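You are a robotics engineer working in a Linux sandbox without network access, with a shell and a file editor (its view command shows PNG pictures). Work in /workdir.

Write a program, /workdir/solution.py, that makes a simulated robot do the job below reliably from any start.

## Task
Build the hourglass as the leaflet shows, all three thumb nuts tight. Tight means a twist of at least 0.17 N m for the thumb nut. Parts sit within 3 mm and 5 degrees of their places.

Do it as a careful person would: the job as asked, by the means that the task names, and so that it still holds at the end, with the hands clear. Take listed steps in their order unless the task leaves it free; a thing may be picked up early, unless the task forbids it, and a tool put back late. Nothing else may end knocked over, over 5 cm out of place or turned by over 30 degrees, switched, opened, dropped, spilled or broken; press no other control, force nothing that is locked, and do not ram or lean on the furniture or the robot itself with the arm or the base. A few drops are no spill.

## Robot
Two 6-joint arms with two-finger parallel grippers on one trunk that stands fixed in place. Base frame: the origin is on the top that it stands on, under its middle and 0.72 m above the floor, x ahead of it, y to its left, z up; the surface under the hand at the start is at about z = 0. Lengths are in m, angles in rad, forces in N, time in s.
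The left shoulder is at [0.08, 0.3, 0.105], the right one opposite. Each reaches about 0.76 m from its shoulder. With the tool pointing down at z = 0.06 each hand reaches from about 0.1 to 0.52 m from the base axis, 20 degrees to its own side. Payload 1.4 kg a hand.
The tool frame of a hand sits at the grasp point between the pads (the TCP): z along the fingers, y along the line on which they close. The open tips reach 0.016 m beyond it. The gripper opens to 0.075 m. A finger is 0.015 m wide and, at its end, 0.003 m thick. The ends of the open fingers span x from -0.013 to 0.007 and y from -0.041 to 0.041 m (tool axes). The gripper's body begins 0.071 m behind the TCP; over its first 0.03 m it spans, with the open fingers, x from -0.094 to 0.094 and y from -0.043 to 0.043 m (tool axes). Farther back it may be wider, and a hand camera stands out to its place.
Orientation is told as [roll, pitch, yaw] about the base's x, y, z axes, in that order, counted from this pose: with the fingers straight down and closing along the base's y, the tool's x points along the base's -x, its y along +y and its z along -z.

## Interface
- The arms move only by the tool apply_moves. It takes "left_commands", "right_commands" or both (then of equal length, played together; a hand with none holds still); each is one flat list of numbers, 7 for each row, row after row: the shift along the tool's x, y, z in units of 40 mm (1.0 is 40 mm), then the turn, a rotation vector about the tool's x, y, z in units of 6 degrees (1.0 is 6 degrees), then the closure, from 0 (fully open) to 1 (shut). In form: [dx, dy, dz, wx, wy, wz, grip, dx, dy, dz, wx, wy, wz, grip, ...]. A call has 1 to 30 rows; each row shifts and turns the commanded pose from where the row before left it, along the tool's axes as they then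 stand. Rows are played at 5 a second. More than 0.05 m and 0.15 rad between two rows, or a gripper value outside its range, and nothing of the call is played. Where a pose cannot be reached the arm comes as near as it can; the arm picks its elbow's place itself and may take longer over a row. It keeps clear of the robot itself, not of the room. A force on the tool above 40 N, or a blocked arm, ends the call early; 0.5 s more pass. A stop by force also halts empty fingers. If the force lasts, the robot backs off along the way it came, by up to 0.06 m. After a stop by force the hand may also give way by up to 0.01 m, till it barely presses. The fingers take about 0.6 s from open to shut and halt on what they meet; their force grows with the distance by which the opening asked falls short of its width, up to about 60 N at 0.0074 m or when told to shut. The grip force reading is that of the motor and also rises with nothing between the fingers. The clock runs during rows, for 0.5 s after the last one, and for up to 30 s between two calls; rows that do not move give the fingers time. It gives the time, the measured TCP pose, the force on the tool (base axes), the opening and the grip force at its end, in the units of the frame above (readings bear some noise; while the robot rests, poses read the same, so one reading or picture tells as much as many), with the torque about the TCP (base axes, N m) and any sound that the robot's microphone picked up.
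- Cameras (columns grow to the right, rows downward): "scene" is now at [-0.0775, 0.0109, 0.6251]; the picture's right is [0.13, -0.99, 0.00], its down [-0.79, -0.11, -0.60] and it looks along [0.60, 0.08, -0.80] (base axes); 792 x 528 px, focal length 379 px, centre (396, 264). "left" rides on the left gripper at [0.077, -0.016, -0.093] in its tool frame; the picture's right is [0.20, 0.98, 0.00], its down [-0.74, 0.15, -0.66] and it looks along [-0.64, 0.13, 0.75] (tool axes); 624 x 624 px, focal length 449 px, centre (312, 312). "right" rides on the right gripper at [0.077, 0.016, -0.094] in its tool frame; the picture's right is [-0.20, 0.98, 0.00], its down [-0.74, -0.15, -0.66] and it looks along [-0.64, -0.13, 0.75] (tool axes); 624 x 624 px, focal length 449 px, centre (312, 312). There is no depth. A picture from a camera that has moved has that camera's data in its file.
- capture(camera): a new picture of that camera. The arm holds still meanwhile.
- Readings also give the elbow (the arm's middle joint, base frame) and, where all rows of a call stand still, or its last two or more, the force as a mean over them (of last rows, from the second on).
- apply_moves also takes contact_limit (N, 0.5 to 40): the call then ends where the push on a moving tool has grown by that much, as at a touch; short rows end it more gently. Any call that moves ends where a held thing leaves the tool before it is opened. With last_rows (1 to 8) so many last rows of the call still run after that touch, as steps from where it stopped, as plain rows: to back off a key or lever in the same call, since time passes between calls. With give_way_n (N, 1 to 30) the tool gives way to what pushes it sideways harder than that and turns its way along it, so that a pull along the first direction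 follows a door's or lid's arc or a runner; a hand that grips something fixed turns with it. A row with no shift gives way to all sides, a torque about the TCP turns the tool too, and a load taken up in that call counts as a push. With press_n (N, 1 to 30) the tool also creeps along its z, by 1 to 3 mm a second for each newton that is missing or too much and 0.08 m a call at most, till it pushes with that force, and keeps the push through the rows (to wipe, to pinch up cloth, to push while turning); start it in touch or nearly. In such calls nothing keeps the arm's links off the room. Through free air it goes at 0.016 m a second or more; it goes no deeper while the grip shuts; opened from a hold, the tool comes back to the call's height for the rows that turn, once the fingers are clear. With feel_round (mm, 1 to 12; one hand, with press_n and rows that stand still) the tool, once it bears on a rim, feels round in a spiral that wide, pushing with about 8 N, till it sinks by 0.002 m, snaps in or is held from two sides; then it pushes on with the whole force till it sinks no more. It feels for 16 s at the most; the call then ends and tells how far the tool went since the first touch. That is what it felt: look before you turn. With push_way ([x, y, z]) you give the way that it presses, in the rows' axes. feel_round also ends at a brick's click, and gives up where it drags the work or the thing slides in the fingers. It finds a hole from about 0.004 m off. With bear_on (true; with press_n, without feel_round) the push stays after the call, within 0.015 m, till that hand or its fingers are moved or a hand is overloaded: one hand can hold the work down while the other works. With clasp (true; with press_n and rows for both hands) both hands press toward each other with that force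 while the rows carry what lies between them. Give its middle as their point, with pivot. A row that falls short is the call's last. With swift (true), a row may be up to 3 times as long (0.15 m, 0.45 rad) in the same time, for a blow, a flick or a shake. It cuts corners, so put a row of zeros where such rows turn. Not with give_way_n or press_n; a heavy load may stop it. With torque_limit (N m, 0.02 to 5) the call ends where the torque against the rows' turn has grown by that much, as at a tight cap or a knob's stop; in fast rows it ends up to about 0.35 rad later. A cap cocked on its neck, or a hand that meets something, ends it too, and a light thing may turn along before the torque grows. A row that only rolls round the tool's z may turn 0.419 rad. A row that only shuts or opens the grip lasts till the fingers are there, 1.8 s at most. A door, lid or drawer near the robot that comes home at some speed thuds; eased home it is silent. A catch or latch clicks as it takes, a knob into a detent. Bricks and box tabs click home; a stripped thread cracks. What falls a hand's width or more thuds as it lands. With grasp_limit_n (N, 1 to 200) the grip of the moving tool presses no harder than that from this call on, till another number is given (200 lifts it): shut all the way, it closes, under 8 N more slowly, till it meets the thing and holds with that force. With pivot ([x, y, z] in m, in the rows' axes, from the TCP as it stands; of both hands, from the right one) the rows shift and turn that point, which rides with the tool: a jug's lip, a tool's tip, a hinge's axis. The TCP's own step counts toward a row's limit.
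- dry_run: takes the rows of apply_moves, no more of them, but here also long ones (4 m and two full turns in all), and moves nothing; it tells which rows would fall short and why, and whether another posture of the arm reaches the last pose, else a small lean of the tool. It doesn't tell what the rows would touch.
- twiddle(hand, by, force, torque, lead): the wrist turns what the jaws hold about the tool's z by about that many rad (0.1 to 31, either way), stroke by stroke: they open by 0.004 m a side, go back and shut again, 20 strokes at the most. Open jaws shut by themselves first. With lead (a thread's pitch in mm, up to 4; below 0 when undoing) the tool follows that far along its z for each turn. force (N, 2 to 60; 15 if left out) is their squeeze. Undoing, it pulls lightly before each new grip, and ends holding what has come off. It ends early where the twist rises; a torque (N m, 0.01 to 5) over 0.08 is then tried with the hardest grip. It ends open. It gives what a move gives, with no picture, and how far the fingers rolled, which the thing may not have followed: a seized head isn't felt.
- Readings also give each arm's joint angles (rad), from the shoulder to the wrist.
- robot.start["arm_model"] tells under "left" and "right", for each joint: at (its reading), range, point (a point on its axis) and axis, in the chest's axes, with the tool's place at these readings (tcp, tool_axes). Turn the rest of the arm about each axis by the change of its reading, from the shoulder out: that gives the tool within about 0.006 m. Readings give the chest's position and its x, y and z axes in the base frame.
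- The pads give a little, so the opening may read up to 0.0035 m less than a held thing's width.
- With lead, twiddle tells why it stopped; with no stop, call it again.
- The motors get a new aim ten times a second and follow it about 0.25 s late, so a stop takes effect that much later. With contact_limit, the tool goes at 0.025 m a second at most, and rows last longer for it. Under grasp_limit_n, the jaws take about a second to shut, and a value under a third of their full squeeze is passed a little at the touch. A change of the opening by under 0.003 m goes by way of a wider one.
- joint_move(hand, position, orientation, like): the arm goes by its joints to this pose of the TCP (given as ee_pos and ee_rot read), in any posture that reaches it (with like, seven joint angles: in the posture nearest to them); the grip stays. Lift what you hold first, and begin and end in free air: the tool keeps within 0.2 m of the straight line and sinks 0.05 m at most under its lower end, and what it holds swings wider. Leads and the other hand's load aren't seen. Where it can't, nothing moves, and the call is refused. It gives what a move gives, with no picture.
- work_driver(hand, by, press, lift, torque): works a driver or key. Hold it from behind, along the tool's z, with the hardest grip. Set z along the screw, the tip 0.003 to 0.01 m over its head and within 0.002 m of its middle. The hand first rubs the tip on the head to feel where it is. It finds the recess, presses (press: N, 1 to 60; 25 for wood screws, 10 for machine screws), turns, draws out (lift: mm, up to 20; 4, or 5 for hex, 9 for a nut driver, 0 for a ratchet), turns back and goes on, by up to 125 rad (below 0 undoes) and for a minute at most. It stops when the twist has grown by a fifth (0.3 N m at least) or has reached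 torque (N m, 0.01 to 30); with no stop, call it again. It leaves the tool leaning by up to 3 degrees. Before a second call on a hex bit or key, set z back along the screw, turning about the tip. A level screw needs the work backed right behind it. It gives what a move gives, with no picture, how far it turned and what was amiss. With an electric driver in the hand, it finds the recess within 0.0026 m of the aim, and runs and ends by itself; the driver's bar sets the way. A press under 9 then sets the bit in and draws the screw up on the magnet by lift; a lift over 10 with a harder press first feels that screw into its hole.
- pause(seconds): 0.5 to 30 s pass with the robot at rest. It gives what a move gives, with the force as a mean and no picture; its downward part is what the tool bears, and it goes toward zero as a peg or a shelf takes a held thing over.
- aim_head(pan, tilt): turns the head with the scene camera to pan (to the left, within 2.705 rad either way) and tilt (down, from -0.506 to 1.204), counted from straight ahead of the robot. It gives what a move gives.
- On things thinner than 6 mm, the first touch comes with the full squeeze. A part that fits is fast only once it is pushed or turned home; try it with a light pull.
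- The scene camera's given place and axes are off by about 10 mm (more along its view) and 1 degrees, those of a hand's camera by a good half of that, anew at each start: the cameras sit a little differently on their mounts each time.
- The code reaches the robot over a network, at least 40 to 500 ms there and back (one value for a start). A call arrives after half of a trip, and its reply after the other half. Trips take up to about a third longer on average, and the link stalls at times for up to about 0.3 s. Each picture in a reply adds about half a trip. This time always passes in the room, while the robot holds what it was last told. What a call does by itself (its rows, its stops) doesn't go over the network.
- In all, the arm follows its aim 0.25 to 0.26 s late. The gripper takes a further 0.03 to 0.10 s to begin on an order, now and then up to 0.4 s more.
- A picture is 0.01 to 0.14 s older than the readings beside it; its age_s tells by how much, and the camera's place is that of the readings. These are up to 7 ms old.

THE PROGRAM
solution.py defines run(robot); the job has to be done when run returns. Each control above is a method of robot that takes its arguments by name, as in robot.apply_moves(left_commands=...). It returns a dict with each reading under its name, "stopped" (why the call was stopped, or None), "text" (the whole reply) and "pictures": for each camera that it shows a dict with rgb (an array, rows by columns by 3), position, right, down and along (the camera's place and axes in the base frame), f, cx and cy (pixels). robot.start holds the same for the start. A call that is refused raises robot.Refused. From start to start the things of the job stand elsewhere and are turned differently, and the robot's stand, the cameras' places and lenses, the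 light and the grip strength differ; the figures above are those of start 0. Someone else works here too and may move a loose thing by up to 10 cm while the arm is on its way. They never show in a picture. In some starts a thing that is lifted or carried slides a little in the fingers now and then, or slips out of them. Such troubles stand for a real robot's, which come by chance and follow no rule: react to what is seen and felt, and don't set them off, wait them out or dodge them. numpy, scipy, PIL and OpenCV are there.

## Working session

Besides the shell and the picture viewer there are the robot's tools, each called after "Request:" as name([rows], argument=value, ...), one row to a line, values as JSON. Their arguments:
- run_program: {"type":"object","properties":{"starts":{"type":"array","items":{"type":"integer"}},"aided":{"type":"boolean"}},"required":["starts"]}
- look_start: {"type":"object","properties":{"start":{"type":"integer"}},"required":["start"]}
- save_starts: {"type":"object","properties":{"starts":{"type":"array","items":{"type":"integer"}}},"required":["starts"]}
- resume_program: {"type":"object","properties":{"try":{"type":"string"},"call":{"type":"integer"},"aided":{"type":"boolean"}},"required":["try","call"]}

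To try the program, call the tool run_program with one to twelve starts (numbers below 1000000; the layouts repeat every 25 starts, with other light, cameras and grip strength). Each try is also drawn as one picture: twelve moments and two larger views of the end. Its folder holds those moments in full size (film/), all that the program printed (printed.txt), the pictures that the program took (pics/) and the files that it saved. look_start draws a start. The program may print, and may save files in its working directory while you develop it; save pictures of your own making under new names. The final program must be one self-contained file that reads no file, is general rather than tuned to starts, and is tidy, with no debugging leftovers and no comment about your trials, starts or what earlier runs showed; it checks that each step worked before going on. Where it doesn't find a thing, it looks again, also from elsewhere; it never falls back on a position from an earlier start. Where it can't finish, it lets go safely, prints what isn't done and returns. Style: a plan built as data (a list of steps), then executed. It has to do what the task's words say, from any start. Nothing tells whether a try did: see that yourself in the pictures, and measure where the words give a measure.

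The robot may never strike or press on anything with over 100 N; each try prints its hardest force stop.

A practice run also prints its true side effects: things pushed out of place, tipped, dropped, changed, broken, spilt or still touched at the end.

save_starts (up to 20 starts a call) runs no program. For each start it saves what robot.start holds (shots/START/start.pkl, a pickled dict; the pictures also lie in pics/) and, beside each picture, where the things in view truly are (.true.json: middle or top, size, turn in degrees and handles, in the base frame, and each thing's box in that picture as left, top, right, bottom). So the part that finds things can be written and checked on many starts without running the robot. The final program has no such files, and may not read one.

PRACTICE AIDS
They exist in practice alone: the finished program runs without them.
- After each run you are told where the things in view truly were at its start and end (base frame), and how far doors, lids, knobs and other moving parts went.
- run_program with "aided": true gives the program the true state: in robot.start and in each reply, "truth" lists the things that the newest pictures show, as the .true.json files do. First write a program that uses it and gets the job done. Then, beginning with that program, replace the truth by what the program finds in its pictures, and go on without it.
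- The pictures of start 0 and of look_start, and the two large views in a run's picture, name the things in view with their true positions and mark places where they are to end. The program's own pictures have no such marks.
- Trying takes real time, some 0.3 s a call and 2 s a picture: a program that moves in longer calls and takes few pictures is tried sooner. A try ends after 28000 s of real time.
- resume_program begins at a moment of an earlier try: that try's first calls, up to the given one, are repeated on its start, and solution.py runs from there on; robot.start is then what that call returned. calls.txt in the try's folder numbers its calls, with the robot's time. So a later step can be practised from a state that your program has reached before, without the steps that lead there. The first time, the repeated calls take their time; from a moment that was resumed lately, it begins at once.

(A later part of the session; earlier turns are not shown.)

```bash
cd /workdir; cat src/92_skills.py
```

```text
# ------------------------------------------------------------------ skills

LINE_UP_GAP = 4.5 * MM
# Where to aim when a part has not gone on, along and across the camera's view.
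SECOND_TRIES = np.array([(0, 0), (0, 0), (0, 0), (0.8, 0), (-0.8, 0), (0, 0.8), (0, -0.8),
                         (1.8, 0), (-1.8, 0), (3, 0), (-3, 0)]) * MM
TIGHT = 0.17   # N m
LIGHT_GRIP, HARD_GRIP = 20, 58   # N


class Builder:
    """The skills that the steps of the plan call on."""

    def __init__(self, robot):
        self.world = World(robot)
        self.movers = {side: Mover(self.world, arm) for side, arm in self.world.arms.items()}
        self.scout = Scout(self.world, self.movers)
        self.grip = None

    def holder(self):
        return next((mover for mover in self.movers.values() if mover.arm.held), None)

    def lift_hands(self, _):
        self.scout.lift_hands()

    def survey(self, _):
        self.scout.survey()

    # Taking hold

    def fetch(self, seat):
        """Ends with a part in a hand, held so that it can be fitted; gives that hand's mover."""
        for _ in range(5):
            mover = self.holder() or self.pick_up(seat)
            if self.grip.fits and np.isfinite(self.landing(mover, seat).cost):
                return mover
            self.grip.penalty += self.grip.fits
            places = Places(self.world, mover.arm.held)
            self.set_down(mover, places, places.onward(seat)[1])
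        raise Trouble(f"the {seat.shape.name} can't be brought into a grip that serves")

    def spare_parts(self, shape):
        """The parts to choose from; one that lies amiss on the foot comes before all others."""
        world = self.world
        if not world.loose(shape):
            self.scout.search(shape)
        return [part for part in world.loose(shape) if part.parent is world.foot] or world.loose(shape)

    def pick_up(self, seat):
        world, parts = self.world, self.spare_parts(seat.shape)
        for margin, by_table in itertools.product((SCENERY_MARGIN, 0.0, -10 * MM), (False, True)):
            with world.keeping_from_scenery(margin):
                pick = choose_pick(world, parts, seat, by_table)
                if np.isfinite(pick.cost):
                    mover = self.movers[pick.arm.side]
                    self.take(mover, pick.part, pick.grip, pick.approach)
                    return mover
        place, eyes = parts[0].middle, []
        for _ in range(2):
            self.scout.view(self.scout.nearest(place), place, 0.25, parts[0], eyes)
            self.scout.comb(SEARCH_ORDER)
        raise Trouble(f"no {seat.shape.name} can be taken as it lies")

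    def take(self, mover, part, grip, approach):
        world, arm = self.world, mover.arm
        self.scout.ready(mover)
        if not part.found:
            raise Trouble(f"the {part.shape.name} was not where it had been seen")
        mover.travel(approach.postures[0], grip.opening)
        tool = turn(Z, approach.spin) @ grip.taking
        for height in (18 * MM, 0.0):
            self.sight(mover, part)
            room = Room(world, arm, grip.opening, touched=[part])
            way = shift(z=np.linspace(height + 20 * MM, 0, 4)) @ part.pose @ tool
            postures, spare = arm.solve(way)
            if (spare.min() < 0 or room.clearance(postures).min() < -2 * MM
                    or norm((way[0, :3, 3] - arm.pose[:3, 3])[:2]) > 15 * MM):
                raise Trouble(f"the {part.shape.name} lies otherwise than it seemed")
            goal = shift(z=height) @ part.pose @ tool
            mover.glide(shift(z=1.5 * MM) @ goal, GENTLE if height else SLOW)
            mover.settle(goal, goal[:3, 3], tolerance(2.5, 2 + height / 4, 5, 8))
        world.look(arm.side, [part])
        goal = part.pose @ tool
        mover.settle(goal, goal[:3, 3], tolerance(1.6, 1.2, 4, 6))
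        mover.shut(grip.force)
        if abs(arm.gap - grip.width) > 5 * MM:
            mover.open_to(grip.opening)
            part.loosen(3 * part.leeway())
            raise Trouble(f"the fingers did not close on the {part.shape.name}")
        lift = 40 * MM
        if part.parent is world.foot and part.shape in (COLLAR, COLUMN, TOP):
            lift = ROD_TOP + 12 * MM - part.local[2, 3]
        if part.parent is world.base:
            part.taken_from = part.pose
        self.note_hold(arm, part, inverse(turn(Z, approach.spin) @ grip.tool))
        self.grip = grip
        mover.glide(shift(z=lift) @ arm.pose, GENTLE / 2)
        self.check_hold(mover)

    @staticmethod
    def note_hold(arm, part, meant):
        """The jaws have centred the part between them and squared it to their pads."""
        part.attach(arm)
        part.loosen(part.leeway() * [0.5, 12, 0.5, 4, 0.7, 4])
        square = np.r_[0, 0, 0, unit(cross(part.local[:3, 2], np.eye(3)[Y]))]
        centred = twist_about(PAD - part.local[:3, 3])[Y]
        part.measure(arm, meant, np.outer(square, square) / DEG ** 2
                     + np.outer(centred, centred) / (0.5 * MM) ** 2)
        arm.held = part

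    def sight(self, mover, part):
        """Makes sure with the hand's camera that a loose part is still there."""
        world = self.world
        world.look(mover.arm.side)
        if not world.sees(part):
            back = mover.arm.joints
            self.scout.view(mover, part.middle, 0.25, part)
            if world.sees(part):
                mover.travel(back)
        if not world.sees(part):
            place = part.middle
            world.forget(part)
            self.scout.comb([part.shape], [part.shape], around=place)
            if not part.found:
                mover.withdraw()
                self.scout.search(part.shape, place)
            raise Trouble(f"the {part.shape.name} was not where it had been seen")
        self.scout.comb(SEARCH_ORDER)

    def has_slipped(self, arm):
        return arm.held and arm.gap < self.grip.width / 2 + 2 * MM

    def check_hold(self, mover, others=None):
        """Makes sure that the part is still in the fingers, and sees how it sits in them."""
        arm, part = mover.arm, mover.arm.held
        if self.has_slipped(arm):
            raise Trouble(f"the {part.shape.name} has slipped out of the fingers")
        part.loosen(0.1 * part.leeway())
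        for eye in self.scout.eyes():
            self.world.look(eye, others and [*others, part])

    def set_down(self, mover, places, onward=0.0):
        """Puts the held part on the table, at the place from which it is best to go on."""
        world, arm, part = self.world, mover.arm, mover.arm.held
        costs = places.reaching(arm, part.local, self.grip.opening) + np.reshape(onward, (-1, 1))
        if np.isinf(costs.min(initial=np.inf)):
            raise Trouble(f"there is no place to set the {part.shape.name} down")
        place = places.poses[np.unravel_index(costs.argmin(), costs.shape)]
        mover.travel(arm.solve(shift(z=HOVER) @ place @ inverse(part.local))[0])
        for height in (10 * MM, 0.0):
            self.check_hold(mover)
            goal = shift(z=height) @ place @ inverse(part.local)
            mover.glide(shift(z=2 * MM) @ goal, GENTLE / 2)
            mover.settle(goal, place[:3, 3], tolerance(6, 1 + height / 4, 2, 20))
        mover.open_to(self.grip.opening)
        arm.held = None
        place[:2, 3] = part.pose[:2, 3]
        part.put(world.base, place, doubt(4, 0.3, 0.3, 6))
        mover.withdraw()
        self.scout.view(mover, part.middle, 0.25, part)
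        self.sight(mover, part)

    # Putting in place

    def place_of(self, seat):
        """The seat's pose, in line with the part that it mates with."""
        pose = self.world.foot.pose @ seat.pose
        for mate in self.world.assembly():
            if mate.shape is seat.mate:
                pose[:2, 3] = (mate.pose @ shift(z=mate.shape.height))[:2, 3]
        return pose

    def resting_place(self, seat):
        """The seat's pose; the top uses its play on the rods to take the upper ring in."""
        pose = seat.pose.copy()
        if seat.shape is TOP:
            off = self.upper_ring().local[:2, 3]
            pose[:2, 3] = unit(off) * min(norm(off), 1.2 * MM)
        return self.world.foot.pose @ pose

    def upper_ring(self):
        return max(self.world.all_of(CORK), key=lambda ring: ring.middle[2])

    def landing(self, mover, seat):
        arm, part = mover.arm, mover.arm.held
        return cheapest(seat_approaches(self.world, arm, part, part.local, arm.gap + 8 * MM, seat,
                                        seat_spins(part.shape), -0.02))

    def bring(self, mover, seat):
        """Carries the held part to the seat and lowers it there."""
        world, part = self.world, mover.arm.held
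        approach, foot_was = self.landing(mover, seat), world.foot.pose
        mover.travel(approach.postures[0])
        self.check_hold(mover)
        if not world.sees_assembly():
            self.scout.glance(world.foot.middle)
        moved = (world.foot.pose - foot_was) @ seat.pose
        if world.foot.misses and not world.sees_assembly() or norm(moved[:3, 3]) > 8 * MM:
            self.scout.comb([FOOT])
            raise Trouble("the foot is not where it had been seen")

        def tools(way, place):
            shifts = shift(*world.foot.pose[:3, :3] @ np.reshape(way, (-1, 3)).T)
            return shifts @ place @ turn(Z, approach.spin) @ inverse(part.local)

        over = seat.entry + LINE_UP_GAP
        before = approach.way[approach.way[:, 2] > over + 3 * MM]
        mover.glide(tools(np.vstack([before, UP * (over + MM)]), self.place_of(seat)), GENTLE / 2)
        if seat.entry:
            self.enter(mover, seat, approach.spin)
            self.scout.make_way(mover)
        if seat.shape is NUT:
            return
        end, place = approach.way[-1] + UP * MM, self.resting_place(seat)
        if not seat.slides and seat.entry:
            goal = tools(UP * self.height_over(part, seat), place)[0]
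            mover.settle(goal, part.pose[:3, 3], tolerance(0.7, 2, 2, 20))
        if self.height_over(part, seat) > end[2] + 1.5 * MM:
            mover.glide(tools(end, place), GENTLE / 2, free=False)

    def height_over(self, part, seat):
        return (part.pose - self.place_of(seat))[2, 3]

    def enter(self, mover, seat, spin):
        """Lines the part up over its rod or hole and dips it, until it goes on."""
        arm, part = mover.arm, mover.arm.held

        def sink(depth, pace):
            """Lowers it by the shoulder alone; gives how far it is below the entry."""
            way = self.height_over(part, seat) - seat.entry + depth
            mover.follow(arm.joints + [[0, way / fall, 0, 0, 0, 0]], pace, free=False)
            return seat.entry - self.height_over(part, seat)

        enough = 3.5 * MM if seat.shape is NUT else 6 * MM
        for tries, aside in enumerate(SECOND_TRIES):
            if tries == (0 if seat.shape in (COLUMN, TOP) else 1):
                self.scout.watch(mover, self.place_of(seat)[:3, 3] + UP * seat.entry)
                part.loosen(part.leeway())
            fall = self.line_up(mover, seat, spin, aside)
            for depth, least in np.array([(6, 1.0), (10, 3.0), (13, 6.0)]) * MM:
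                sunk = sink(depth, SLOW / 2)
                part.loosen(part.leeway() * [0.1, 0.1, 0.2, 0.1, 0.35, 0.1])
                LOG('dip', aside, depth, sunk, mover.lag())
                if sunk > enough and self.is_on(mover, seat, enough - 1.5 * MM):
                    if not seat.mate:
                        self.note_threaded(part, seat)
                    return
                if not least < sunk < enough:
                    break
            sink(-LINE_UP_GAP - MM, SLOW)
            mover.refresh()
        raise Trouble(f"the {part.shape.name} doesn't go on")

    def is_on(self, mover, seat, depth):
        """Looks whether the held part has gone on so deep, and not slid in the fingers or past."""
        self.check_hold(mover, self.world.assembly())
        off = (mover.arm.held.pose - self.place_of(seat))[:3, 3]
        LOG('is_on', off * 1000, (seat.entry - off[2]) * 1000)
        return off[2] < seat.entry - depth and norm(off[:2]) < 4 * MM

    def note_threaded(self, part, seat):
        """A part on its rods can't be far from their line."""
        pose = part.pose_in(self.world.foot)
        pose[:2, 3] = seat.pose[:2, 3]
        part.measure(self.world.foot, pose, np.diag([1, 1, 0, 0, 0, 0]) / (0.7 * MM) ** 2)

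    def line_up(self, mover, seat, spin, aside):
        """Puts the part on the arc by which the shoulder alone will lower it into place.

        Gives how far it falls for each radian of the shoulder.
        """
        world, arm, part = self.world, mover.arm, mover.arm.held
        for enough in (1.2, 1.3, 1.5, 1.8, 2.2, 3.0, np.inf):
            self.check_hold(mover, world.assembly())
            mouth = shift(z=seat.entry) @ self.place_of(seat) @ turn(Z, spin)
            arc = (twist_about(mouth[:3, 3]) @ arm.twists)[:3, 1]
            view = unit((mouth - arm.camera.pose)[:3, 3] * [1, 1, 0])
            goal = shift(*arc / arc[2] * LINE_UP_GAP + aside @ [view, cross(UP, view)]) @ mouth
            along_arc = np.eye(6)
            along_arc[:2, 2] = -arc[:2] / arc[2]
            scale = tolerance(0.4, 2, 4, 0.5 if part.shape is TOP else 15) @ along_arc
            LOG('line', norm(scale @ twist_to(goal, part.pose)), (scale @ twist_to(goal, part.pose)).round(1))
            if norm(scale @ twist_to(goal, part.pose)) < enough:
                return -arc[2]
            tool = goal @ inverse(part.local)
            if lean(inverse(goal) @ part.pose) > 3 * DEG and arm.solve(shift(z=2 * MM) @ tool)[1] > 0:
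                mover.glide(shift(z=2 * MM) @ tool, SLOW)
            mover.settle(tool, goal[:3, 3], scale)

    def release(self, mover, seat):
        """Lets the part go where it is; it should come to rest on the seat."""
        world, part = self.world, mover.arm.held
        mover.open_to(min(self.grip.width + 12 * MM, self.grip.opening))
        self.suppose_seated(mover.arm, seat)
        mover.withdraw()
        return part

    def suppose_seated(self, arm, seat):
        """The part has left the hand over the seat."""
        part, foot = arm.held, self.world.foot
        was, arm.held = part.pose_in(foot), None
        rest = turn(Z, heading(was[:3, 0]))
        rest[:3, 3] = *was[:2, 3], NUT_START if seat.shape is NUT else seat.pose[2, 3]
        threaded = seat.shape in (COLLAR, COLUMN, TOP, NUT)
        if threaded:
            rest[:2, 3] = seat.pose[:2, 3]
        part.put(foot, rest, doubt(0.7 if threaded else 1.2, 1.5, 1.2, 1))
        part.let_go_at = was if seat.slides else None

    def locate(self, part, seat=None):
        """Looks at a part on the foot; from elsewhere too, unless it is seen on its seat."""
        world, mover = self.world, self.scout.nearest(part.middle)
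        eyes, seen = [mover.arm.camera.pose[:3, 3]], False
        world.look(mover.arm.side)
        for tries_left in reversed(range(4)):
            seen |= world.sees(part)
            if seen and (seat is None or self.sits(part, seat)):
                return
            if tries_left:
                self.scout.view(mover, part.middle, 0.2, part, eyes)
        if seen:
            raise Trouble(f"the {part.shape.name} doesn't sit right")
        if part.let_go_at is not None and not part.fitted:
            part.put(world.foot, part.let_go_at, doubt(1.5, 6, 7))
            part.let_go_at = None
            return self.locate(part, seat)
        place = part.middle
        world.forget(part)
        self.scout.search(part.shape, place)
        raise Trouble(f"the {part.shape.name} has not stayed in its place")

    @staticmethod
    def sits(part, seat):
        off = twist_to(part.local, seat.pose)
        slack = NUT_START - NUT_LEVEL if part.shape is NUT else 0
        return (norm(off[:2]) < 3.5 * MM and -2.5 * MM < off[2] < 2.5 * MM + slack
                and lean(part.local) < 4 * DEG)

    def occupant(self, seat):
        """The part that is thought to be on the seat, if any."""
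        return next((part for part in self.world.all_of(seat.shape)
                     if part.found and part.parent is self.world.foot and self.sits(part, seat)), None)

    def fit(self, seat):
        """Fetches a part, puts it on its seat and checks it there."""
        part = self.occupant(seat)
        if part is None:
            mover = self.fetch(seat)
            self.bring(mover, seat)
            part = self.release(mover, seat)
        self.locate(part, seat)
        part.fitted = True
        return part

    # The cork ring in the recess

    def slide_in(self, seat):
        """Sets a cork ring down on the foot and slides it into the recess.

        The hand is too wide to hold the ring over the recess, between the rods.
        """
        world = self.world
        ring = next((cork for cork in world.loose(CORK) if cork.parent is world.foot), None)
        if ring is None:
            gap = min((in_gap(rod) for rod in RODS), key=self.cost_of_gap)
            mover = self.fetch(gap)
            self.bring(mover, gap)
            ring = self.release(mover, gap)
        for _ in range(8):
            self.locate(ring)
            if self.sits(ring, seat):
                ring.fitted = True
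                return
            self.push(ring, self.place_of(seat)[:3, 3])
        raise Trouble("the cork ring doesn't drop into the recess")

    def cost_of_gap(self, gap):
        """How hard it is to set a cork ring down in this gap and to push it on from there."""
        world, mover = self.world, self.holder()
        cost = min(pushes(world, arm, world.foot, self.place_of(gap)[:3, 3], world.foot.middle)[0]
                   for arm in world.arms.values())
        if mover:
            return cost + min(self.landing(mover, gap).cost, 50)
        return cost + min(choose_pick(world, self.spare_parts(CORK), gap).cost, 50)

    def push(self, ring, goal):
        """Pushes a ring on the foot a stretch toward the goal."""
        world, start = self.world, ring.pose[:3, 3]
        options = {mover: pushes(world, mover.arm, ring, start, goal)
                   for mover in self.movers.values()}
        mover = min(options, key=lambda mover: options[mover][0])
        cost, tool = options[mover]
        if np.isinf(cost):
            raise Trouble("the fingers can't get behind the cork ring")
        self.scout.ready(mover)
        arm, way, left = mover.arm, unit((goal - start) * [1, 1, 0]), norm((goal - start)[:2])
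        length = left + 4 * MM if left < 20 * MM else min(left - 12 * MM, 21 * MM)
        behind = shift(*-4 * MM * way) @ tool
        off = twist_to(behind, arm.pose)
        if norm(off[:3]) > 15 * MM or norm(off[3:]) > 0.15:
            mover.withdraw()
            above = shift(*-10 * MM * way + 18 * MM * UP) @ behind
            mover.travel(arm.solve(above)[0], 0.0)
            world.look(arm.side)
        mover.glide(shift(z=MM) @ behind, SLOW)
        mover.settle(behind, behind[:3, 3], tolerance(1.0, 1.0, 4, 4))
        mover.glide(shift(*length * way) @ tool, SLOW / 2)
        moved = np.clip(dot((arm.pose - tool)[:3, 3], way), 0, left)
        rest = shift(*moved * way) @ ring.pose
        rest[2, 3] = RECESS_FLOOR + 2 * MM if left - moved < 4 * MM else FOOT_HEIGHT
        ring.put(world.foot, inverse(world.foot.pose) @ shift(*rest[:3, 3]),
                 doubt(2.5, 2.5, 4) if left - moved < 8 * MM else doubt(2.5, 0.3, 0.3))
        mover.glide(shift(*-4 * MM * way) @ arm.pose, SLOW)

    # The marble top

    def cover(self, seat):
        """Puts the top on the rods, and presses it down if it hangs on the upper cork ring."""
        top = self.world.top
        if not self.occupant(seat):
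            for part in self.upper_ring(), self.world.bulb:
                part.loosen(2 * part.leeway())
            mover = self.fetch(seat)
            self.bring(mover, seat)
            self.release(mover, seat)
        for _ in range(2):
            self.locate(top)
            if self.height_over(top, seat) < 1.5 * MM and lean(top.local) < 1.5 * DEG:
                break
            self.press_down(top)
        self.locate(top, seat)
        top.fitted = True

    def press_down(self, top):
        arm, tool = choose_press(self.world, top)
        mover = self.movers[arm.side]
        self.scout.ready(mover)
        mover.travel(arm.solve(shift(z=25 * MM) @ tool)[0], 0.0)
        rubbing = shift(*(circle(6) * 2 * MM - 14 * MM * UP).T) @ tool
        mover.glide([tool, *rubbing, shift(z=25 * MM) @ tool], SLOW, free=False)
        for part in [top, *self.world.all_of(CORK), self.world.bulb]:
            part.loosen(2 * part.leeway())

    # The thumb nuts

    def screw_on(self, seat):
        """Sets a thumb nut on its rod and turns it down with a light grip, which then slips."""
        nut, turned_low, stops = self.fit(seat), 0.0, 0
        for mover, tools in self.holds(nut, seat, LIGHT_GRIP, turns=9):
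            stopped = self.wring(mover, tools, GENTLE, torque_limit=0.22)
            if nut.local[2, 3] < NUT_LEVEL + 3 * MM:
                low = nut.local[2, 3] < NUT_LEVEL + 1.5 * MM
                turned_low += len(tools) * STROKE_STEP * (1 + low)
                stops += stopped * (1 + low)
                if stops > 1 or turned_low > 4 * 2 * np.pi:
                    break
        self.leave(nut, seat)

    def tighten(self, seat):
        """Turns a nut with a hard grip, a little at a time, until it is well over tight.

        Either the motors read such a twist for several steps, or the hourglass begins
        to turn on the table, which takes about 0.3 N m.
        """
        world, nut = self.world, self.fit(seat)
        foot_was, excess = world.foot.pose, 0.0
        for mover, tools in self.holds(nut, seat, HARD_GRIP, turns=3):
            for tool in tools[1::2]:
                self.wring(mover, tool, SLOW / 2)
                excess = max(0.0, excess + mover.twist() - TIGHT)
                world.foot.loosen(twist_about((world.foot.pose - nut.pose)[:3, 3]) * doubt(0.5, 0, 0, 2))
                world.look(mover.arm.side, [world.top] + world.assembly())
                LOG('tight', mover.twist(), excess, np.degrees(twist_to(world.foot.pose, foot_was)[5]), mover.lag() * STIFFNESS)
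                if excess > 0.25 or twist_to(world.foot.pose, foot_was)[5] < -4 * DEG:
                    return self.leave(nut, seat)

    def holds(self, nut, seat, force, turns):
        """Takes a new hold of a nut for each stroke.

        Yields the mover, and the tool's poses that turn the nut clockwise from there.
        """
        world = self.world
        arm, grip, spins = choose_stroke(world, nut)
        mover = self.movers[arm.side]
        self.scout.ready(mover)

        def tools(spins, lift=0.0):
            place = (world.foot.pose @ seat.pose)[:2, 3]
            return shift(*place, max(nut.pose[2, 3], NUT_LEVEL) + lift) @ turn(Z, spins) @ grip.tool

        postures, spare = arm.solve(tools(spins, 30 * MM))
        mover.travel(postures[(spare + 0.1 * spins).argmax()], grip.opening)
        for _ in range(int(turns * 2 * np.pi / (spins[0] - spins[-1]))):
            turned = wrap(spins[0] - heading(arm.pose[:3, 1]) + np.pi / 2 - 2) + 2
            mover.refresh()
            mover.glide(tools(spins[0] - np.linspace(turned, 0, 12)[1:], 4 * MM), FAST)
            nut.loosen(doubt(0.1, 0.4, 0.2))
            world.foot.loosen(0.3 * world.foot.leeway())
            world.look(arm.side, [world.foot, world.top, nut])
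            if world.top.misses > 1:
                raise Trouble("the hourglass is not where it had been seen")
            mover.glide(tools(spins[0]), SLOW)
            mover.settle(tools(spins[0]), nut.middle, tolerance(1.2, 1.2, 4, 8))
            mover.shut(force)
            if abs(arm.gap - grip.width) > 4 * MM:
                mover.open_to(grip.opening)
                raise Trouble("the fingers did not close on the thumb nut")
            yield mover, tools(spins[1:], -0.5 * MM)
            LOG('stroke', nut.local[2, 3], mover.twist(), arm.gap)
            mover.open_to(grip.opening)
        raise Trouble("the thumb nut doesn't come to a stop")

    @staticmethod
    def wring(mover, tools, pace, **options):
        """Turns the hand on a nut; gives whether the nut has stopped it."""
        try:
            mover.glide(tools, pace, free=False, **options)
        except Stopped as stop:
            if "torque" not in str(stop) and "left the tool" not in str(stop):
                raise
            return "torque" in str(stop)
        return False

    def leave(self, nut, seat):
        self.scout.at_work.open_to(STROKE_GRIPS[0].opening)
        self.scout.at_work.withdraw()
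        self.locate(nut, seat)

    # When something has gone wrong

    def recover(self, seat):
        """Gets the hands out of the way, and finds what has slipped from them or been moved."""
        world, lost = self.world, None
        for mover in self.movers.values():
            arm, part = mover.arm, mover.arm.held
            over_seat = part and world.foot.found and norm(
                (part.pose - self.place_of(seat))[:2, 3]) < 4 * MM
            if self.has_slipped(arm) and over_seat:
                self.suppose_seated(arm, seat)
            elif self.has_slipped(arm):
                arm.held, lost = None, (part.shape, part.middle)
                world.forget(part)
            elif over_seat and self.height_over(part, seat) < seat.entry + 10 * MM:
                rise = seat.entry + 12 * MM - self.height_over(part, seat)
                mover.glide(shift(z=rise) @ arm.pose, SLOW, free=False)
            if not arm.held and mover.closure == 1:
                mover.open_to(arm.gap + 14 * MM)
            if mover not in self.scout.parked:
                mover.withdraw()
        if self.scout.at_work:
            self.scout.make_way(self.scout.at_work)
        if lost:
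            self.scout.search(*lost)
        if self.scout.calibrated and not world.foot.found:
            self.scout.search(FOOT)
        elif self.scout.calibrated and (world.foot.misses or world.top.fitted and world.top.misses):
            self.scout.view(self.scout.at_work, world.foot.middle, 0.3, world.foot)
            self.scout.glance(world.foot.middle)

    def let_go(self):
        """Sets down what is held and folds the arms away."""
        mover = self.holder()
        if mover:
            with contextlib.suppress(Trouble):
                self.set_down(mover, Places(self.world, mover.arm.held))
        for mover in self.movers.values():
            with contextlib.suppress(Trouble):
                self.scout.park(mover)
```

```bash
cd /workdir; cat src/00_head.py src/82_motion.py src/95_plan.py
```

```text
"""Builds the hourglass of the leaflet with a two-armed robot.

The program keeps one estimate (a Kalman filter) of the errors of the arms and
cameras and of the pose of every part. Each picture refines it by fitting the
outlines of the parts' models to the edges in the picture. Grasps and paths are
chosen against that estimate, and each step is checked by sight before the next
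one begins. PLAN, at the end of the file, lists the steps.

Poses are 4x4 matrices. A twist is a shift and a rotation vector, six numbers.
"""
import contextlib
import itertools
import re
from dataclasses import dataclass, replace

import cv2
import numpy as np
from scipy.spatial import ConvexHull

cv2.setNumThreads(1)

MM = 0.001
DEG = np.pi / 180
X, Y, Z = range(3)
UP = np.array([0.0, 0.0, 1.0])


class Trouble(Exception):
    """A step did not go as meant; it may be tried again."""


class Stopped(Trouble):
    """The robot ended a move early."""


class Barred(Trouble):
    """The robot can't take a posture that was planned."""
# ------------------------------------------------------------------ motion

FRICTION = np.array([0.006, 0.013, 0.014, 0.017, 0.013, 0.012])   # as a lag, rad
STIFFNESS = np.array([80, 80, 80, 10, 10, 10])
STEP_SCATTER = np.array([0.002, 0.0022, 0.0028, 0.0022, 0.002, 0.0013])
LEAST_STEP = 0.0015
ROW_UNITS = np.repeat([40 * MM, 6 * DEG], 3)
JOINT_SETS = np.array(list(itertools.product((False, True), repeat=6))[1:])
FAST, GENTLE, SLOW = 42 * MM, 22 * MM, 7 * MM   # for each row


class Mover:
    """Drives one arm. Its joints are soft and stick, so each is aimed beyond its goal."""

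    def __init__(self, world, arm):
        self.world, self.robot, self.arm = world, world.robot, arm
        self.aims = arm.motors.copy()
        self.ways = np.zeros(6, int)                            # how each joint last moved
        self.lags = np.array([0 * FRICTION, FRICTION, -FRICTION])   # indexed by way
        self.closure = 1 - min(arm.gap / FULL_GAP, 1)
        self.reading = None
        self.calls = 0   # since the aims were last set outright

    def room(self, gap=None, straddling=False):
        held = self.arm.held
        return Room(self.world, self.arm, gap or self.arm.gap, held and (held, held.local),
                    straddling=straddling)

    def play(self, aims, **options):
        """Sends the motors' aims, one for each row."""
        arm, steps = self.arm, [self.aims]
        for aim in aims:
            whole = twist_to(arm.tool_at(aim), arm.tool_at(steps[-1]))
            count = int(max(norm(whole[:3]) / 0.045, norm(whole[3:]) / 0.135)) + 1
            steps += list(np.linspace(steps[-1], aim, count + 1)[1:])
        for chunk in np.array_split(steps[1:], (len(steps) + 28) // 30):
            tools = arm.tool_at(np.vstack([self.aims, chunk]))
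            rows = [[*twist_to(step, np.eye(4)) / ROW_UNITS, self.closure]
                    for step in inverse(tools[:-1]) @ tools[1:]]
            commands = {arm.side + "_commands": np.ravel(rows).tolist()}
            if sweep(self.aims, chunk).max() > 30 * MM or arm.guard_gaps(chunk).min() < 10 * MM:
                self.rehearse(commands, chunk)
            self.reading, self.aims = self.robot.apply_moves(**commands, **options), chunk[-1]
            for either in self.world.arms.values():
                either.read(self.reading)
            self.calls += 1
            if self.reading["stopped"] or "out of reach" in self.reading["text"]:
                why = self.reading["stopped"] or "out of reach"
                self.aims = arm.motors.copy()
                self.restart()
                raise Stopped(f"the {arm.side} arm was stopped: {why}")

    def rehearse(self, commands, aims):
        """Asks the robot whether it can play these rows."""
        answer = self.robot.dry_run(**commands).get(self.arm.side + " hand would fall short")
        first = re.search(r"row (\d+)", str(answer))
        if first:
            arm = self.arm
            arm.barred.append(aims[int(first[1]) - 1] + arm.joints - arm.motors)
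            raise Barred(f"the {arm.side} arm can't go the way that was planned")

    def restart(self):
        """Makes the place where the hand is its aim."""
        side, motors = self.arm.side, self.arm.solve(self.arm.told_pose(self.reading))[0]
        with contextlib.suppress(self.robot.Refused):
            self.arm.read(self.robot.joint_move(
                hand=side, position=list(self.reading[side + "_ee_pos"]),
                orientation=list(self.reading[side + "_ee_rot"]),
                like=list(self.reading[side + "_joint angles"])))
            self.aims, self.ways, self.calls = motors, np.zeros(6, int), 0

    def refresh(self):
        """The sum of many rows drifts from the robot's own; a restart now and then ends that."""
        if self.calls > 30 and not self.is_laden():
            self.restart()

    def is_laden(self):
        return self.arm.held is not None and self.arm.held.shape.mass > 0.1

    def sag(self, joints):
        return self.arm.load_torques(joints) / STIFFNESS

    def lag(self):
        """How far each joint is aimed beyond where it is, apart from the load's weight."""
        return self.aims + self.sag(self.arm.joints) - self.arm.motors

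    def twist(self):
        """The clockwise torque about the vertical that the hand is read to exert."""
        return self.reading[self.arm.side + "_ft_torque"][Z]

    def follow(self, postures, pace=GENTLE, free=True, **options):
        """Moves through true postures at a pace, or a pace for each posture."""
        postures = np.vstack([self.arm.joints, postures])
        lengths = np.r_[0, np.cumsum(norm(np.diff(postures, axis=0) * LEVERS) + 1e-9)]
        paces = np.broadcast_to(pace, len(postures) - 1)
        aims, reached, moved, mark = [], postures[0], np.zeros(6, bool), 0.0
        before = self.arm.motors
        while mark < lengths[-1]:
            ahead = (lengths[1:] >= mark) & (lengths[:-1] <= mark + 50 * MM)
            mark += min(paces[ahead].min(), 10 * MM + mark, 3 * MM + 0.55 * (lengths[-1] - mark))
            joints = np.array([np.interp(mark, lengths, column) for column in postures.T])
            change = joints - reached
            going = (abs(change) > LEAST_STEP) | (moved & (change * self.ways > 0))
            self.ways = np.where(going, np.sign(change).astype(int), self.ways)
            reached, moved = np.where(going, joints, reached), moved | going
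            aim = self.arm.motors_for(reached) + self.lags[self.ways, range(6)] - self.sag(reached)
            aims.append(np.clip(np.where(moved, aim, self.aims), LOWEST, HIGHEST))
        self.play(aims + aims[-1:], **options)
        if free:
            went = (self.arm.motors - before) * self.ways > LEAST_STEP
            self.learn_lags(self.ways * went, self.lag())

    def learn_lags(self, ways, lags):
        """Takes in how far short of their aims the joints stopped that went these ways."""
        lags = np.clip(lags, (ways - 1.2) * FRICTION, (ways + 1.2) * FRICTION)
        self.lags[ways, range(6)] += 0.5 * (lags - self.lags[ways, range(6)])

    def travel(self, goal, gap=None):
        """Goes to a posture by a way that keeps clear of everything, with the jaws set so."""
        arm = self.arm
        gap = arm.gap if gap is None else gap
        widest = max(gap, arm.gap)
        if not arm.held and self.room(widest).clearance(arm.joints) < 6 * MM:
            self.withdraw(widest)
        if abs(gap - arm.gap) > 2 * MM:
            if self.room(widest).clearance(arm.joints) < 0:
                raise Trouble("there is no room to move the fingers")
            self.open_to(gap)
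        self.refresh()
        fastest = GENTLE if self.is_laden() else FAST
        for last in (False, False, False, True):
            room = self.room()
            postures = room.route(arm.joints, goal)
            paces = np.clip(SLOW + 0.8 * room.clearance(postures), SLOW, fastest)
            try:
                return self.follow(postures, paces)
            except Barred:
                if last or self.room().clearance(goal) < 0:
                    raise

    def glide(self, tools, pace=GENTLE, free=True, **options):
        """Moves the tool along straight lines through these poses."""
        poses = [self.arm.pose]
        for tool in np.reshape(tools, (-1, 4, 4)):
            whole = twist_to(tool, poses[-1])
            count = int(norm(whole[:3]) / (15 * MM) + norm(whole[3:]) / 0.1) + 1
            poses += list(nudge(poses[-1], np.linspace(0, 1, count + 1)[1:, None] * whole))
        postures, spare = self.arm.solve(np.array(poses[1:]))
        if spare.min() < -0.01:
            raise Trouble("the hand can't go straight on from here")
        self.follow(postures, pace, free, **options)

    def withdraw(self, gap=None):
        """Draws the hand straight out of a tight spot, to where it has room for this gap."""
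        back = -self.arm.pose[:3, 2]
        level = unit(back * [1, 1, 0])
        ways = unit(np.array([UP, back, UP + back, level + 0.2 * UP, level + UP]))
        lengths = np.arange(5, 200, 10) * MM
        tools = shift(*(ways[:, None] * lengths[:, None]).T).swapaxes(0, 1) @ self.arm.pose
        postures, spare = self.arm.solve(tools)
        clear = self.room(straddling=True).clearance(postures)
        costs = np.cumsum(np.where(spare > 0.02, np.exp(-clear / (4 * MM)) + 0.1, np.inf), 1)
        costs += 30 * np.exp(-self.room(gap).clearance(postures) / (10 * MM))
        way, end = np.unravel_index(costs.argmin(), costs.shape)
        if np.isfinite(costs[way, end]):
            self.follow(postures[way, :end + 1], GENTLE * 0.7)

    def rise(self, height=0.29):
        """Lifts the hand straight up; it must lean outward to get so high."""
        start, postures = self.arm.pose, []
        outward = turn(Z, self.arm.joints[0])
        leans = outward @ turn(Y, -np.arange(0, 1.2, 0.01)) @ inverse(outward)
        for z in np.linspace(start[2, 3], height, 12)[1:]:
            tools = leans @ start
            tools[:, :3, 3] = *start[:2, 3], z
            joints, spare = self.arm.solve(tools)
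            postures.append(joints[(spare > 0.04).argmax()])
        self.follow(np.array(postures))

    def settle(self, goal, point, scale):
        """Brings the tool to the goal by nudging as few joints as will do.

        The scale maps an error, as a twist about the point, to one that is small
        enough below 1. Gives whether it became so. Between the nudges each joint is
        aimed where it is, so that its friction holds it.
        """
        arm, scale = self.arm, scale @ twist_about(point)
        for _ in range(7):
            error = scale @ twist_about(-arm.pose[:3, 3]) @ twist_to(goal, arm.pose)
            if norm(error) < 1:
                return True
            steps, before = self.best_steps(scale @ arm.twists, error), arm.motors
            ways, self.ways = np.sign(steps).astype(int), np.zeros(6, int)
            self.lags[0] = (self.lags[1] + self.lags[-1]) / 2
            wanted = before + steps - self.sag(arm.joints)
            push = wanted + self.lags[ways, range(6)]
            self.play(np.clip(4 * [push] + [wanted + self.lags[0]], LOWEST, HIGHEST))
            self.learn_lags(ways, push + self.sag(arm.joints) - arm.motors)
        return False

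    @staticmethod
    def best_steps(effects, error):
        """Steps that undo the error, counting what each joint adds by stopping inexactly."""
        columns = effects * JOINT_SETS[:, None]
        rows = np.swapaxes(columns, 1, 2)
        steps = np.linalg.solve(rows @ columns + np.eye(6) / 0.05 ** 2, rows @ error[:, None])
        left = error - (columns @ steps)[..., 0]
        scatter = STEP_SCATTER * norm(rows)
        return steps[(dot(left, left) + dot(scatter, scatter)).argmin(), :, 0]

    def shut(self, force):
        self.closure = 1.0
        self.play([self.aims] * 2, grasp_limit_n=force)

    def open_to(self, gap):
        self.closure = 1 - min(gap / FULL_GAP, 1)
        self.play([self.aims])


def tolerance(across, up, tilt, spin):
    """A scale for Mover.settle, from mm and degrees."""
    return np.diag(1 / doubt(across, up, tilt, spin))
# -------------------------------------------------------------------- plan

TRIES = 9


@dataclass
class Step:
    title: str
    skill: object
    seat: Seat = None


def for_each_rod(title, skill, shape, level):
    return [Step(f"{title} {rod + 1}", skill, on_rod(shape, rod, level)) for rod in range(3)]


PLAN = [
    Step("lift the hands clear", Builder.lift_hands),
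    Step("find the parts", Builder.survey),
    Step("lay a cork ring in the foot's recess", Builder.slide_in,
         between_rods(CORK, RECESS_FLOOR, 5 * MM)),
    Step("stand the bulb in the ring", Builder.fit,
         between_rods(BULB, BULB_LEVEL, 11 * MM, mate=CORK)),
    Step("put the other cork ring on the bulb", Builder.fit,
         from_above(CORK, 0, 0, UPPER_RING_LEVEL, 10 * MM, mate=BULB)),
    *for_each_rod("put a collar on rod", Builder.fit, COLLAR, FOOT_HEIGHT),
    *for_each_rod("put a column on rod", Builder.fit, COLUMN, COLUMN_LEVEL),
    Step("put the marble top on", Builder.cover,
         from_above(TOP, 0, 0, TOP_LEVEL, ROD_TOP - TOP_LEVEL)),
    *for_each_rod("screw a thumb nut onto rod", Builder.screw_on, NUT, NUT_LEVEL),
    *for_each_rod("tighten the thumb nut on rod", Builder.tighten, NUT, NUT_LEVEL),
]


def attempt(builder, step):
    """Does the step, again after a trouble; raises the last trouble if no try works."""
    for tries_left in reversed(range(TRIES)):
        try:
            return step.skill(builder, step.seat)
        except Trouble as trouble:
            if not tries_left:
                raise
            print(f"  {trouble}; trying again")
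            with contextlib.suppress(Trouble):
                builder.recover(step.seat)


def run(robot):
    builder, pending = Builder(robot), list(PLAN)
    try:
        while pending:
            attempt(builder, pending[0])
            pending.pop(0)
        print("The hourglass is built.")
    except (Trouble, robot.Refused) as trouble:
        print(f"Stopped: {trouble}. Not done: {'; '.join(step.title for step in pending)}.")
    builder.let_go()
```

```bash
cd /workdir; cat src/85_grasp.py
```

```text
# ------------------------------------------------------------------ grasps

SPINS = np.arange(0, 360, 10) * DEG
HOVER = 60 * MM
REGRASP = 6.0   # the cost of setting a part down and taking it again
HAND_AXES = np.array([hand_axes(azimuth * DEG, tilt * DEG) @ turn(Z, roll * DEG)
                      for azimuth in range(0, 360, 15) for tilt in (12, 22, 32, 45, 60)
                      for roll in range(0, 360, 20)])
SHUT_FINGERS = np.array([[x, y * thickness, z] for y in (-1, 1) for back in (0, 1)
                         for z, least, thickness in np.linspace((16, -7, 3), (-12, -28, 7), 12)
                         for x in [least if back else 7]]) * MM


@dataclass
class Grip:
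    """A way to hold a part: the tool's pose in the part's frame, and the jaws' settings."""
    tool: np.ndarray
    width: float
    opening: float
    force: float
    penalty: float
    fits: bool = True   # whether it may serve to fit the part, not just to move it about
    skew: float = 0.0   # how far the hand leans aside to take it; the jaws then square the part

    @property
    def taking(self):
        return self.tool @ shift(*PAD) @ turn(X, self.skew) @ shift(*-PAD)


def pinches(width, opening, force, tilts, tip_heights, asides=(0,)):
    """Grips across an upright part, with the fingertips down to some heights (mm, degrees)."""
    grips = []
    for tilt, (rank, height), aside in itertools.product(tilts, enumerate(tip_heights), asides):
        tool = hand_axes(0, tilt * DEG)
        tool[:3, 3] = -tool[:3, :3] @ PAD + [0, aside * MM, 0]
        tool[2, 3] += height * MM - carry(tool, FINGERTIPS[1].corners)[:, 2].min()
        grips.append(Grip(tool, width * MM, opening * MM, force,
                          0.3 * rank + abs(tilt - 27) / 60))
    return grips


def clasps(width, opening, force, tilts, height, short, fits=True, skews=(0,)):
    """Grips for a lying part, at a height on its axis, with the pads so far short of the axis."""
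    return [Grip(shift(z=height * MM) @ hand_axes(0, tilt * DEG) @ turn(Z, askew * DEG)
                 @ shift(*-PAD - short * MM * UP),
                 width * MM, opening * MM, force, 1.5 + abs(askew) / 12, fits)
            for tilt, askew in itertools.product(tilts, skews)]


def skewed(grips):
    """These grips with the hand leaning to either side, for a part in a tight spot."""
    return [replace(grip, tool=shift(z=4.5 * MM) @ grip.tool, opening=grip.width + 13 * MM,
                    penalty=grip.penalty + 1.5, skew=skew * DEG)
            for grip in grips for skew in (16, -16)]


def in_view(grips):
    """Lets only such grips fit a part as show the hand's camera the rod below it."""
    depths = np.arange(0, 100, 2) * MM
    for grip in grips:
        rod = carry(inverse(grip.tool @ camera_mount("left")), -np.outer(depths, UP))
        depth = depths[(abs(rod[:, :2]) < 0.67 * rod[:, 2:]).all(1)].max(initial=0)
        grip.fits = depth >= 26 * MM
        grip.penalty += grip.fits * 8 * np.exp(-depth / (20 * MM))
    return grips


GRIPS = {
    CORK: pinches(40, 58, 10, (-30, -22, -15, 0, 12, 20, 27, 34, 40, 45), (2.5,)),
    BULB: (pinches(24, 46, 36, (20, 27, 35, 45, 60, 75), (142,))
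           + clasps(56, 70, 32, (30, 45, 60, 75, 90, 105, 120, -45, -60, -75, -90), 123, -3, False)
           + clasps(56, 70, 32, (75, 90, 105, 120, 135, -60, -75, -90), 29, -3, False)
           + [grip for height in (123, 29) for grip in clasps(
               56, 70, 32, (60, 75, 90, 105, 120, -60, -75, -90, -105), height, -3, False, (-22, 22))]),
    COLLAR: in_view(pinches(19.6, 40, 35, (-15, 0, 12, 20, 27, 34, 42, 55, 65), (13,))
                    + clasps(19.6, 40, 35, (40, 60, 75, 90, 105, 125), 15, 3)
                    + skewed(pinches(19.6, 40, 35, (-25, -12, 0, 12), (12,)))),
    COLUMN: in_view(pinches(16, 38, 48, (20, 27, 35, 45, 55), (32, 44, 58))
                    + pinches(16, 38, 48, (27, 45, 60, 75), (75, 95))
                    + clasps(16, 38, 48, (45, 60, 75, 90, 105, 125), 36, 4)
                    + clasps(16, 38, 48, (45, 60, 75, 90, 105, 125), 80, 4)),
    TOP: pinches(53, 72, 45, (12, 17, 22, 27, 33), (3,), (41.5, -41.5)),
    NUT: in_view(pinches(24, 44, 15, (-15, 0, 12, 17, 22, 27, 33, 45, 55), (2,))
                 + clasps(24, 44, 15, (40, 60, 75, 90, 110, -135), 9, 1)
                 + skewed(pinches(24, 44, 15, (-25, -12, 0, 12), (2,)))),
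}
STROKE_STEP = 5 * DEG
STROKE_GRIPS = pinches(24, 40, 20, (12, 17, 22, 27, 33, 45), (3,))


@dataclass
class Seat:
    """Where a part belongs on the foot, and the ways by which it can be brought there."""
    shape: Shape
    pose: np.ndarray
    ways: list              # each a list of shifts from the seat, ending with none
    entry: float            # the height above the seat at which it must be in line
    slides: bool = False    # whether it may slide down the last stretch by itself
    mate: Shape = None      # the loose part, fitted before, that it must be in line with


@dataclass
class Approach:
    """Postures that lead the hand to a part or a seat."""
    cost: float
    postures: np.ndarray = None
    spin: float = 0.0
    way: np.ndarray = None


@dataclass
class Pick:
    """Which arm takes which part, and how."""
    cost: float
    arm: Arm = None
    part: Thing = None
    grip: Grip = None
    approach: Approach = None


def cheapest(options):
    return min(options, key=lambda option: option.cost)


def stations(corners, step=20 * MM):
    """Points along a broken line."""
    corners = np.array(corners, float)
    return np.vstack([corners[0]] + [np.linspace(a, b, int(norm(b - a) / step) + 2)[1:]
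                                     for a, b in zip(corners, corners[1:])])


def posture_costs(room, tools, reserve=0.0):
    """Postures for tool poses, and a cost that is infinite where they can't be taken.

    The reserve is an angle to keep from the joints' limits for what is not known yet.
    """
    joints, spare = room.arm.solve(tools)
    spare = spare - reserve
    usable = spare > 0.03
    clear = np.zeros(spare.shape)
    if usable.any():
        clear[usable] = room.clearance(joints[usable])
    costs = 8 * np.exp(-np.maximum(clear, 0) / (5 * MM)) + 3 * np.exp(-abs(spare) / 0.1)
    return joints, np.where(usable & (clear > 0.5 * MM), costs, np.inf)


def pick_approaches(world, arm, part, grip):
    """For each spin about the part's axis, the way down to this grip."""
    spins = SPINS
    if abs(part.pose[2, 2]) < 0.9:
        spins = heading(part.pose[2]) + np.r_[-30:31:10, 150:211:10] * DEG
    grasps = part.pose @ turn(Z, spins) @ grip.taking
    summit = max(carry(part.pose, solid.corners)[:, 2].max() for solid in part.shape.solids)
    hover = max(HOVER, summit - grasps[0, 2, 3] + 35 * MM)
    room = Room(world, arm, grip.opening, touched=[part])
    joints, costs = posture_costs(room, shift(z=np.linspace(hover, 0, 5)) @ grasps[:, None])
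    costs = costs.max(1) + 6 * abs(grasps[:, 2, 1]) + grip.penalty
    return [Approach(*entry) for entry in zip(costs, joints, spins)]


def seat_approaches(world, arm, part, in_hand, gap, seat, spins, reserve):
    """For each spin about the seat's axis, the best way to bring a held part there."""
    room = Room(world, arm, gap, (part, in_hand), grazed=world.assembly())
    best = [Approach(np.inf)] * len(spins)
    for rank, way in enumerate(seat.ways):
        way = stations(way, 12 * MM if seat.slides else 20 * MM)
        poses = shift(*way.T) @ (seat.pose @ turn(Z, spins))[:, None]
        joints, costs = posture_costs(room, world.foot.pose @ poses @ inverse(in_hand), reserve)
        costs = np.maximum.accumulate(costs, 1) + 0.2 * (rank > 0)
        threaded = seat.entry - min(22 * MM, 0.6 * part.shape.height)
        may_stop = way[:, 2] < threaded if seat.slides else norm(way) < 1e-9
        costs = np.where(may_stop, costs + way[:, 2] / (25 * MM), np.inf)
        for i, end in enumerate(costs.argmin(1)):
            if costs[i, end] < best[i].cost:
                best[i] = Approach(costs[i, end], joints[i, :end + 1], spins[i], way[:end + 1])
    return best


def seat_spins(shape):
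    return np.arange(3) * 120 * DEG if shape is TOP else SPINS


def fitting_costs(world, arm, part, grip, seat):
    """For each spin about the seat's axis, how hard it is to fit a part held by this grip."""
    if not grip.fits:
        return np.full(len(SPINS), np.inf)
    landings = seat_approaches(world, arm, part, inverse(grip.tool), grip.width + 8 * MM, seat,
                               SPINS, 0.03)
    return np.array([landing.cost for landing in landings])


class Places:
    """Free places on the table, where a part can be set down to be taken in another way."""

    def __init__(self, world, part):
        self.world, self.part, shape = world, part, part.shape
        bench = Solid([[x + aside, y - aside, z] for x, y, _ in world.bench + [world.foot.middle]
                       for z in (-1, 1) for aside in (-0.02, 0.02)])
        spots = np.array(list(itertools.product(np.arange(0, 0.6, 0.02),
                                                np.arange(-0.7, 0.7, 0.02), [0])))
        reach = np.min([norm(spots - arm.base) for arm in world.arms.values()], 0)
        spots = spots[(bench.distance(spots) < 0.02) & (reach > 0.2) & (reach < 0.5)]
        balls = np.vstack([HEAD_POLE] + [balls_of(thing.shape, thing.pose)
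                                         for thing in world.found() if thing is not part])
        room = (norm(spots[:, None, :2] - balls[:, :2]) - balls[:, 3]).min(1) - shape.radius
        chosen = []
        for i in np.argsort(-room):
            if room[i] > 25 * MM and (norm(spots[chosen] - spots[i]) > 0.07).all():
                chosen.append(i)
        rests = [np.eye(4)]
        if shape not in (CORK, TOP):
            rests += [shift(z=shape.radius) @ turn(Z, yaw) @ turn(Y, np.pi / 2)
                      @ shift(z=-shape.height / 2) for yaw in np.arange(0, 360, 30) * DEG]
        places = [(shift(*spots[i]) @ rest, 3 * np.exp(-room[i] / 0.05) + lean(rest))
                  for i, rest in itertools.product(chosen[:16], rests)]
        if part.taken_from is not None and lean(part.taken_from) < 5 * DEG:
            places.append((part.taken_from, 3.0))
        self.poses = np.reshape([pose @ turn(Z, SPINS[::2]) for pose, _ in places],
                                (-1, len(SPINS) // 2, 4, 4))
        self.penalties = np.array([penalty for _, penalty in places])

    def reaching(self, arm, in_hand, gap):
        """For each place and spin, the cost of holding the part there."""
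        room = Room(self.world, arm, gap, (self.part, in_hand), touched=[self.part])
        tools = self.poses @ inverse(in_hand)
        level = abs(tools[..., 2, 1]) < 0.25
        costs = np.full(level.shape, np.inf)
        costs[level] = posture_costs(room, shift(z=[0, HOVER]) @ tools[level][:, None])[1].max(1)
        return costs + self.penalties[:, None]

    def onward(self, seat):
        """What it costs to get the part to the seat from each (arm, grip), and from each place."""
        holds = list(itertools.product(self.world.arms.values(), GRIPS[seat.shape]))
        table = np.array([self.reaching(arm, inverse(grip.tool), grip.opening).min(1) + grip.penalty
                          for arm, grip in holds])
        from_holds = direct = np.array([fitting_costs(self.world, arm, self.part, grip, seat).min()
                                        for arm, grip in holds])
        for _ in range(3):
            from_places = (table + from_holds[:, None]).min(0) + REGRASP
            from_holds = np.minimum(direct, (table + from_places).min(1, initial=np.inf))
        return from_holds, from_places


def choose_pick(world, parts, seat, by_table=False):
    """The pick that serves best for both taking and fitting, maybe by way of the table."""
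    best = Pick(np.inf)
    onward = Places(world, parts[0]).onward(seat)[0] if by_table else None
    for i, (arm, grip) in enumerate(itertools.product(world.arms.values(), GRIPS[seat.shape])):
        picks = [(part, pick) for part in parts if norm(part.middle - arm.base) < 0.8
                 and (grip.fits or by_table)
                 for pick in pick_approaches(world, arm, part, grip) if pick.cost < best.cost]
        if not picks:
            continue
        costs = onward[[i]] if by_table else fitting_costs(world, arm, picks[0][0], grip, seat)
        for part, pick in picks:
            fitting = costs
            if seat.shape is TOP and not by_table:
                fitting = costs[abs(wrap(SPINS - pick.spin, 120 * DEG)) < 5 * DEG]
            best = cheapest([best, Pick(pick.cost + fitting.min(), arm, part, grip, pick)])
    return best


def pushes(world, arm, ring, start, goal):
    """The best way for the shut fingertips to push a ring over the foot.

    Gives the cost, and the tool's pose when it touches the ring at the start.
    """
    way = unit((goal - start) * [1, 1, 0])
    tips = carry(HAND_AXES, SHUT_FINGERS)
    heights = tips[..., 2] - tips[..., 2].min(1, keepdims=True)
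    ahead = tips @ way
    low = np.where(heights < 7.5 * MM, ahead, -1)
    weights = np.exp((low - low.max(1, keepdims=True)) / (0.7 * MM))[..., None]
    front = (weights * tips).sum(1) / weights.sum(1)
    tools = HAND_AXES.copy()
    tools[:, :3, 3] = start - CORK.radius * way - front
    tools[:, 2, 3] = FOOT_HEIGHT + 2 * MM - tips[..., 2].min(1)
    tools = tools[np.where(heights < 14 * MM, ahead, -1).max(1) < low.max(1) + MM]
    steps = np.outer([-8 * MM, norm((goal - start)[:2])], way)
    joints, costs = posture_costs(Room(world, arm, 0.0, touched=[ring], grazed=[world.foot]),
                                  shift(*steps.T) @ tools[:, None])
    costs = costs.max(1) - 2 * np.exp(-norm((joints[:, 0] - arm.joints) * LEVERS) / 0.05)
    return costs.min(), tools[costs.argmin()]


def choose_press(world, top):
    """The arm and the tool's pose for pressing the top's higher side with the shut fingertips."""
    high = heading(-top.pose[:3, 2])
    spots = (top.pose @ shift(z=TOP.height))[:3, 3] + np.array(
        [turn(Z, high + aside)[:3, 0] for aside in (0, -0.6, 0.6)]) * 32 * MM
    tips = carry(HAND_AXES, SHUT_FINGERS)
    lowest = tips[range(len(tips)), tips[..., 2].argmin(1)]
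    tools = np.tile(HAND_AXES, (len(spots), 1, 1))
    tools[:, :3, 3] = (spots[:, None] - lowest).reshape(-1, 3)
    options = []
    for arm in world.arms.values():
        room = Room(world, arm, 0.0, touched=[top], grazed=world.all_of(CORK) + [world.bulb])
        costs = posture_costs(room, shift(z=np.array([25 * MM, 0])) @ tools[:, None])[1].max(1)
        costs += 4 * lean(tools @ POINT_DOWN)
        options.append((costs.min(), arm, tools[costs.argmin()]))
    cost, arm, tool = min(options, key=lambda option: option[0])
    if np.isinf(cost):
        raise Trouble("the fingers can't get at the marble top")
    return arm, tool


def choose_stroke(world, nut):
    """The arm, the grip and the spins, from first to last, that turn a nut farthest clockwise."""
    best, most = None, 15 * DEG
    for arm, grip in itertools.product(world.arms.values(), STROKE_GRIPS):
        room = Room(world, arm, grip.opening, touched=[nut], grazed=[world.top])
        spins = heading(nut.middle - arm.base) + np.arange(18, -19, -1) * STROKE_STEP
        tools = shift(*nut.pose[:3, 3]) @ turn(Z, spins) @ grip.tool
        costs = posture_costs(room, shift(z=np.array([0, 12 * MM])) @ tools[:, None], 0.02)[1]
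        free = costs.max(1) < 4.5
        for fits, run in itertools.groupby(range(len(spins)), free.item):
            run = spins[list(run)]
            if fits and run[0] - run[-1] - 4 * grip.penalty ** 2 > most:
                best, most = (arm, grip, run), run[0] - run[-1] - 4 * grip.penalty ** 2
    if best is None:
        raise Trouble("the hand has no room to turn the thumb nut")
    return best


def from_above(shape, x, y, z, entry, slides=False, mate=None):
    """A seat that is reached straight down from over the rods."""
    way = [(0, 0, ROD_TOP + 14 * MM - z), (0, 0, 0)]
    return Seat(shape, shift(x, y, z), [way], entry, slides, mate)


def between_rods(shape, z, entry, mate=None):
    """A seat in the foot's recess, reached from above or through a gap between the rods."""
    seat = from_above(shape, 0, 0, z, entry, mate=mate)
    low = entry + 14 * MM
    seat.ways += [[(*-2 * rod, low), (0, 0, low), (0, 0, 0)] for rod in RODS]
    return seat


def in_gap(rod):
    """A place for a cork ring on the foot, in the gap opposite a rod."""
    ways = [[(*-out * rod, up * MM), (0, 0, 12 * MM), (0, 0, 0)]
            for out, up in ((0.6, 30), (0.8, 14), (0, 55))]
    return Seat(CORK, shift(*-1.08 * rod, FOOT_HEIGHT), ways, 0.0)


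def on_rod(shape, rod, z):
    return from_above(shape, *RODS[rod], z, ROD_TOP - z, shape is not NUT)
```

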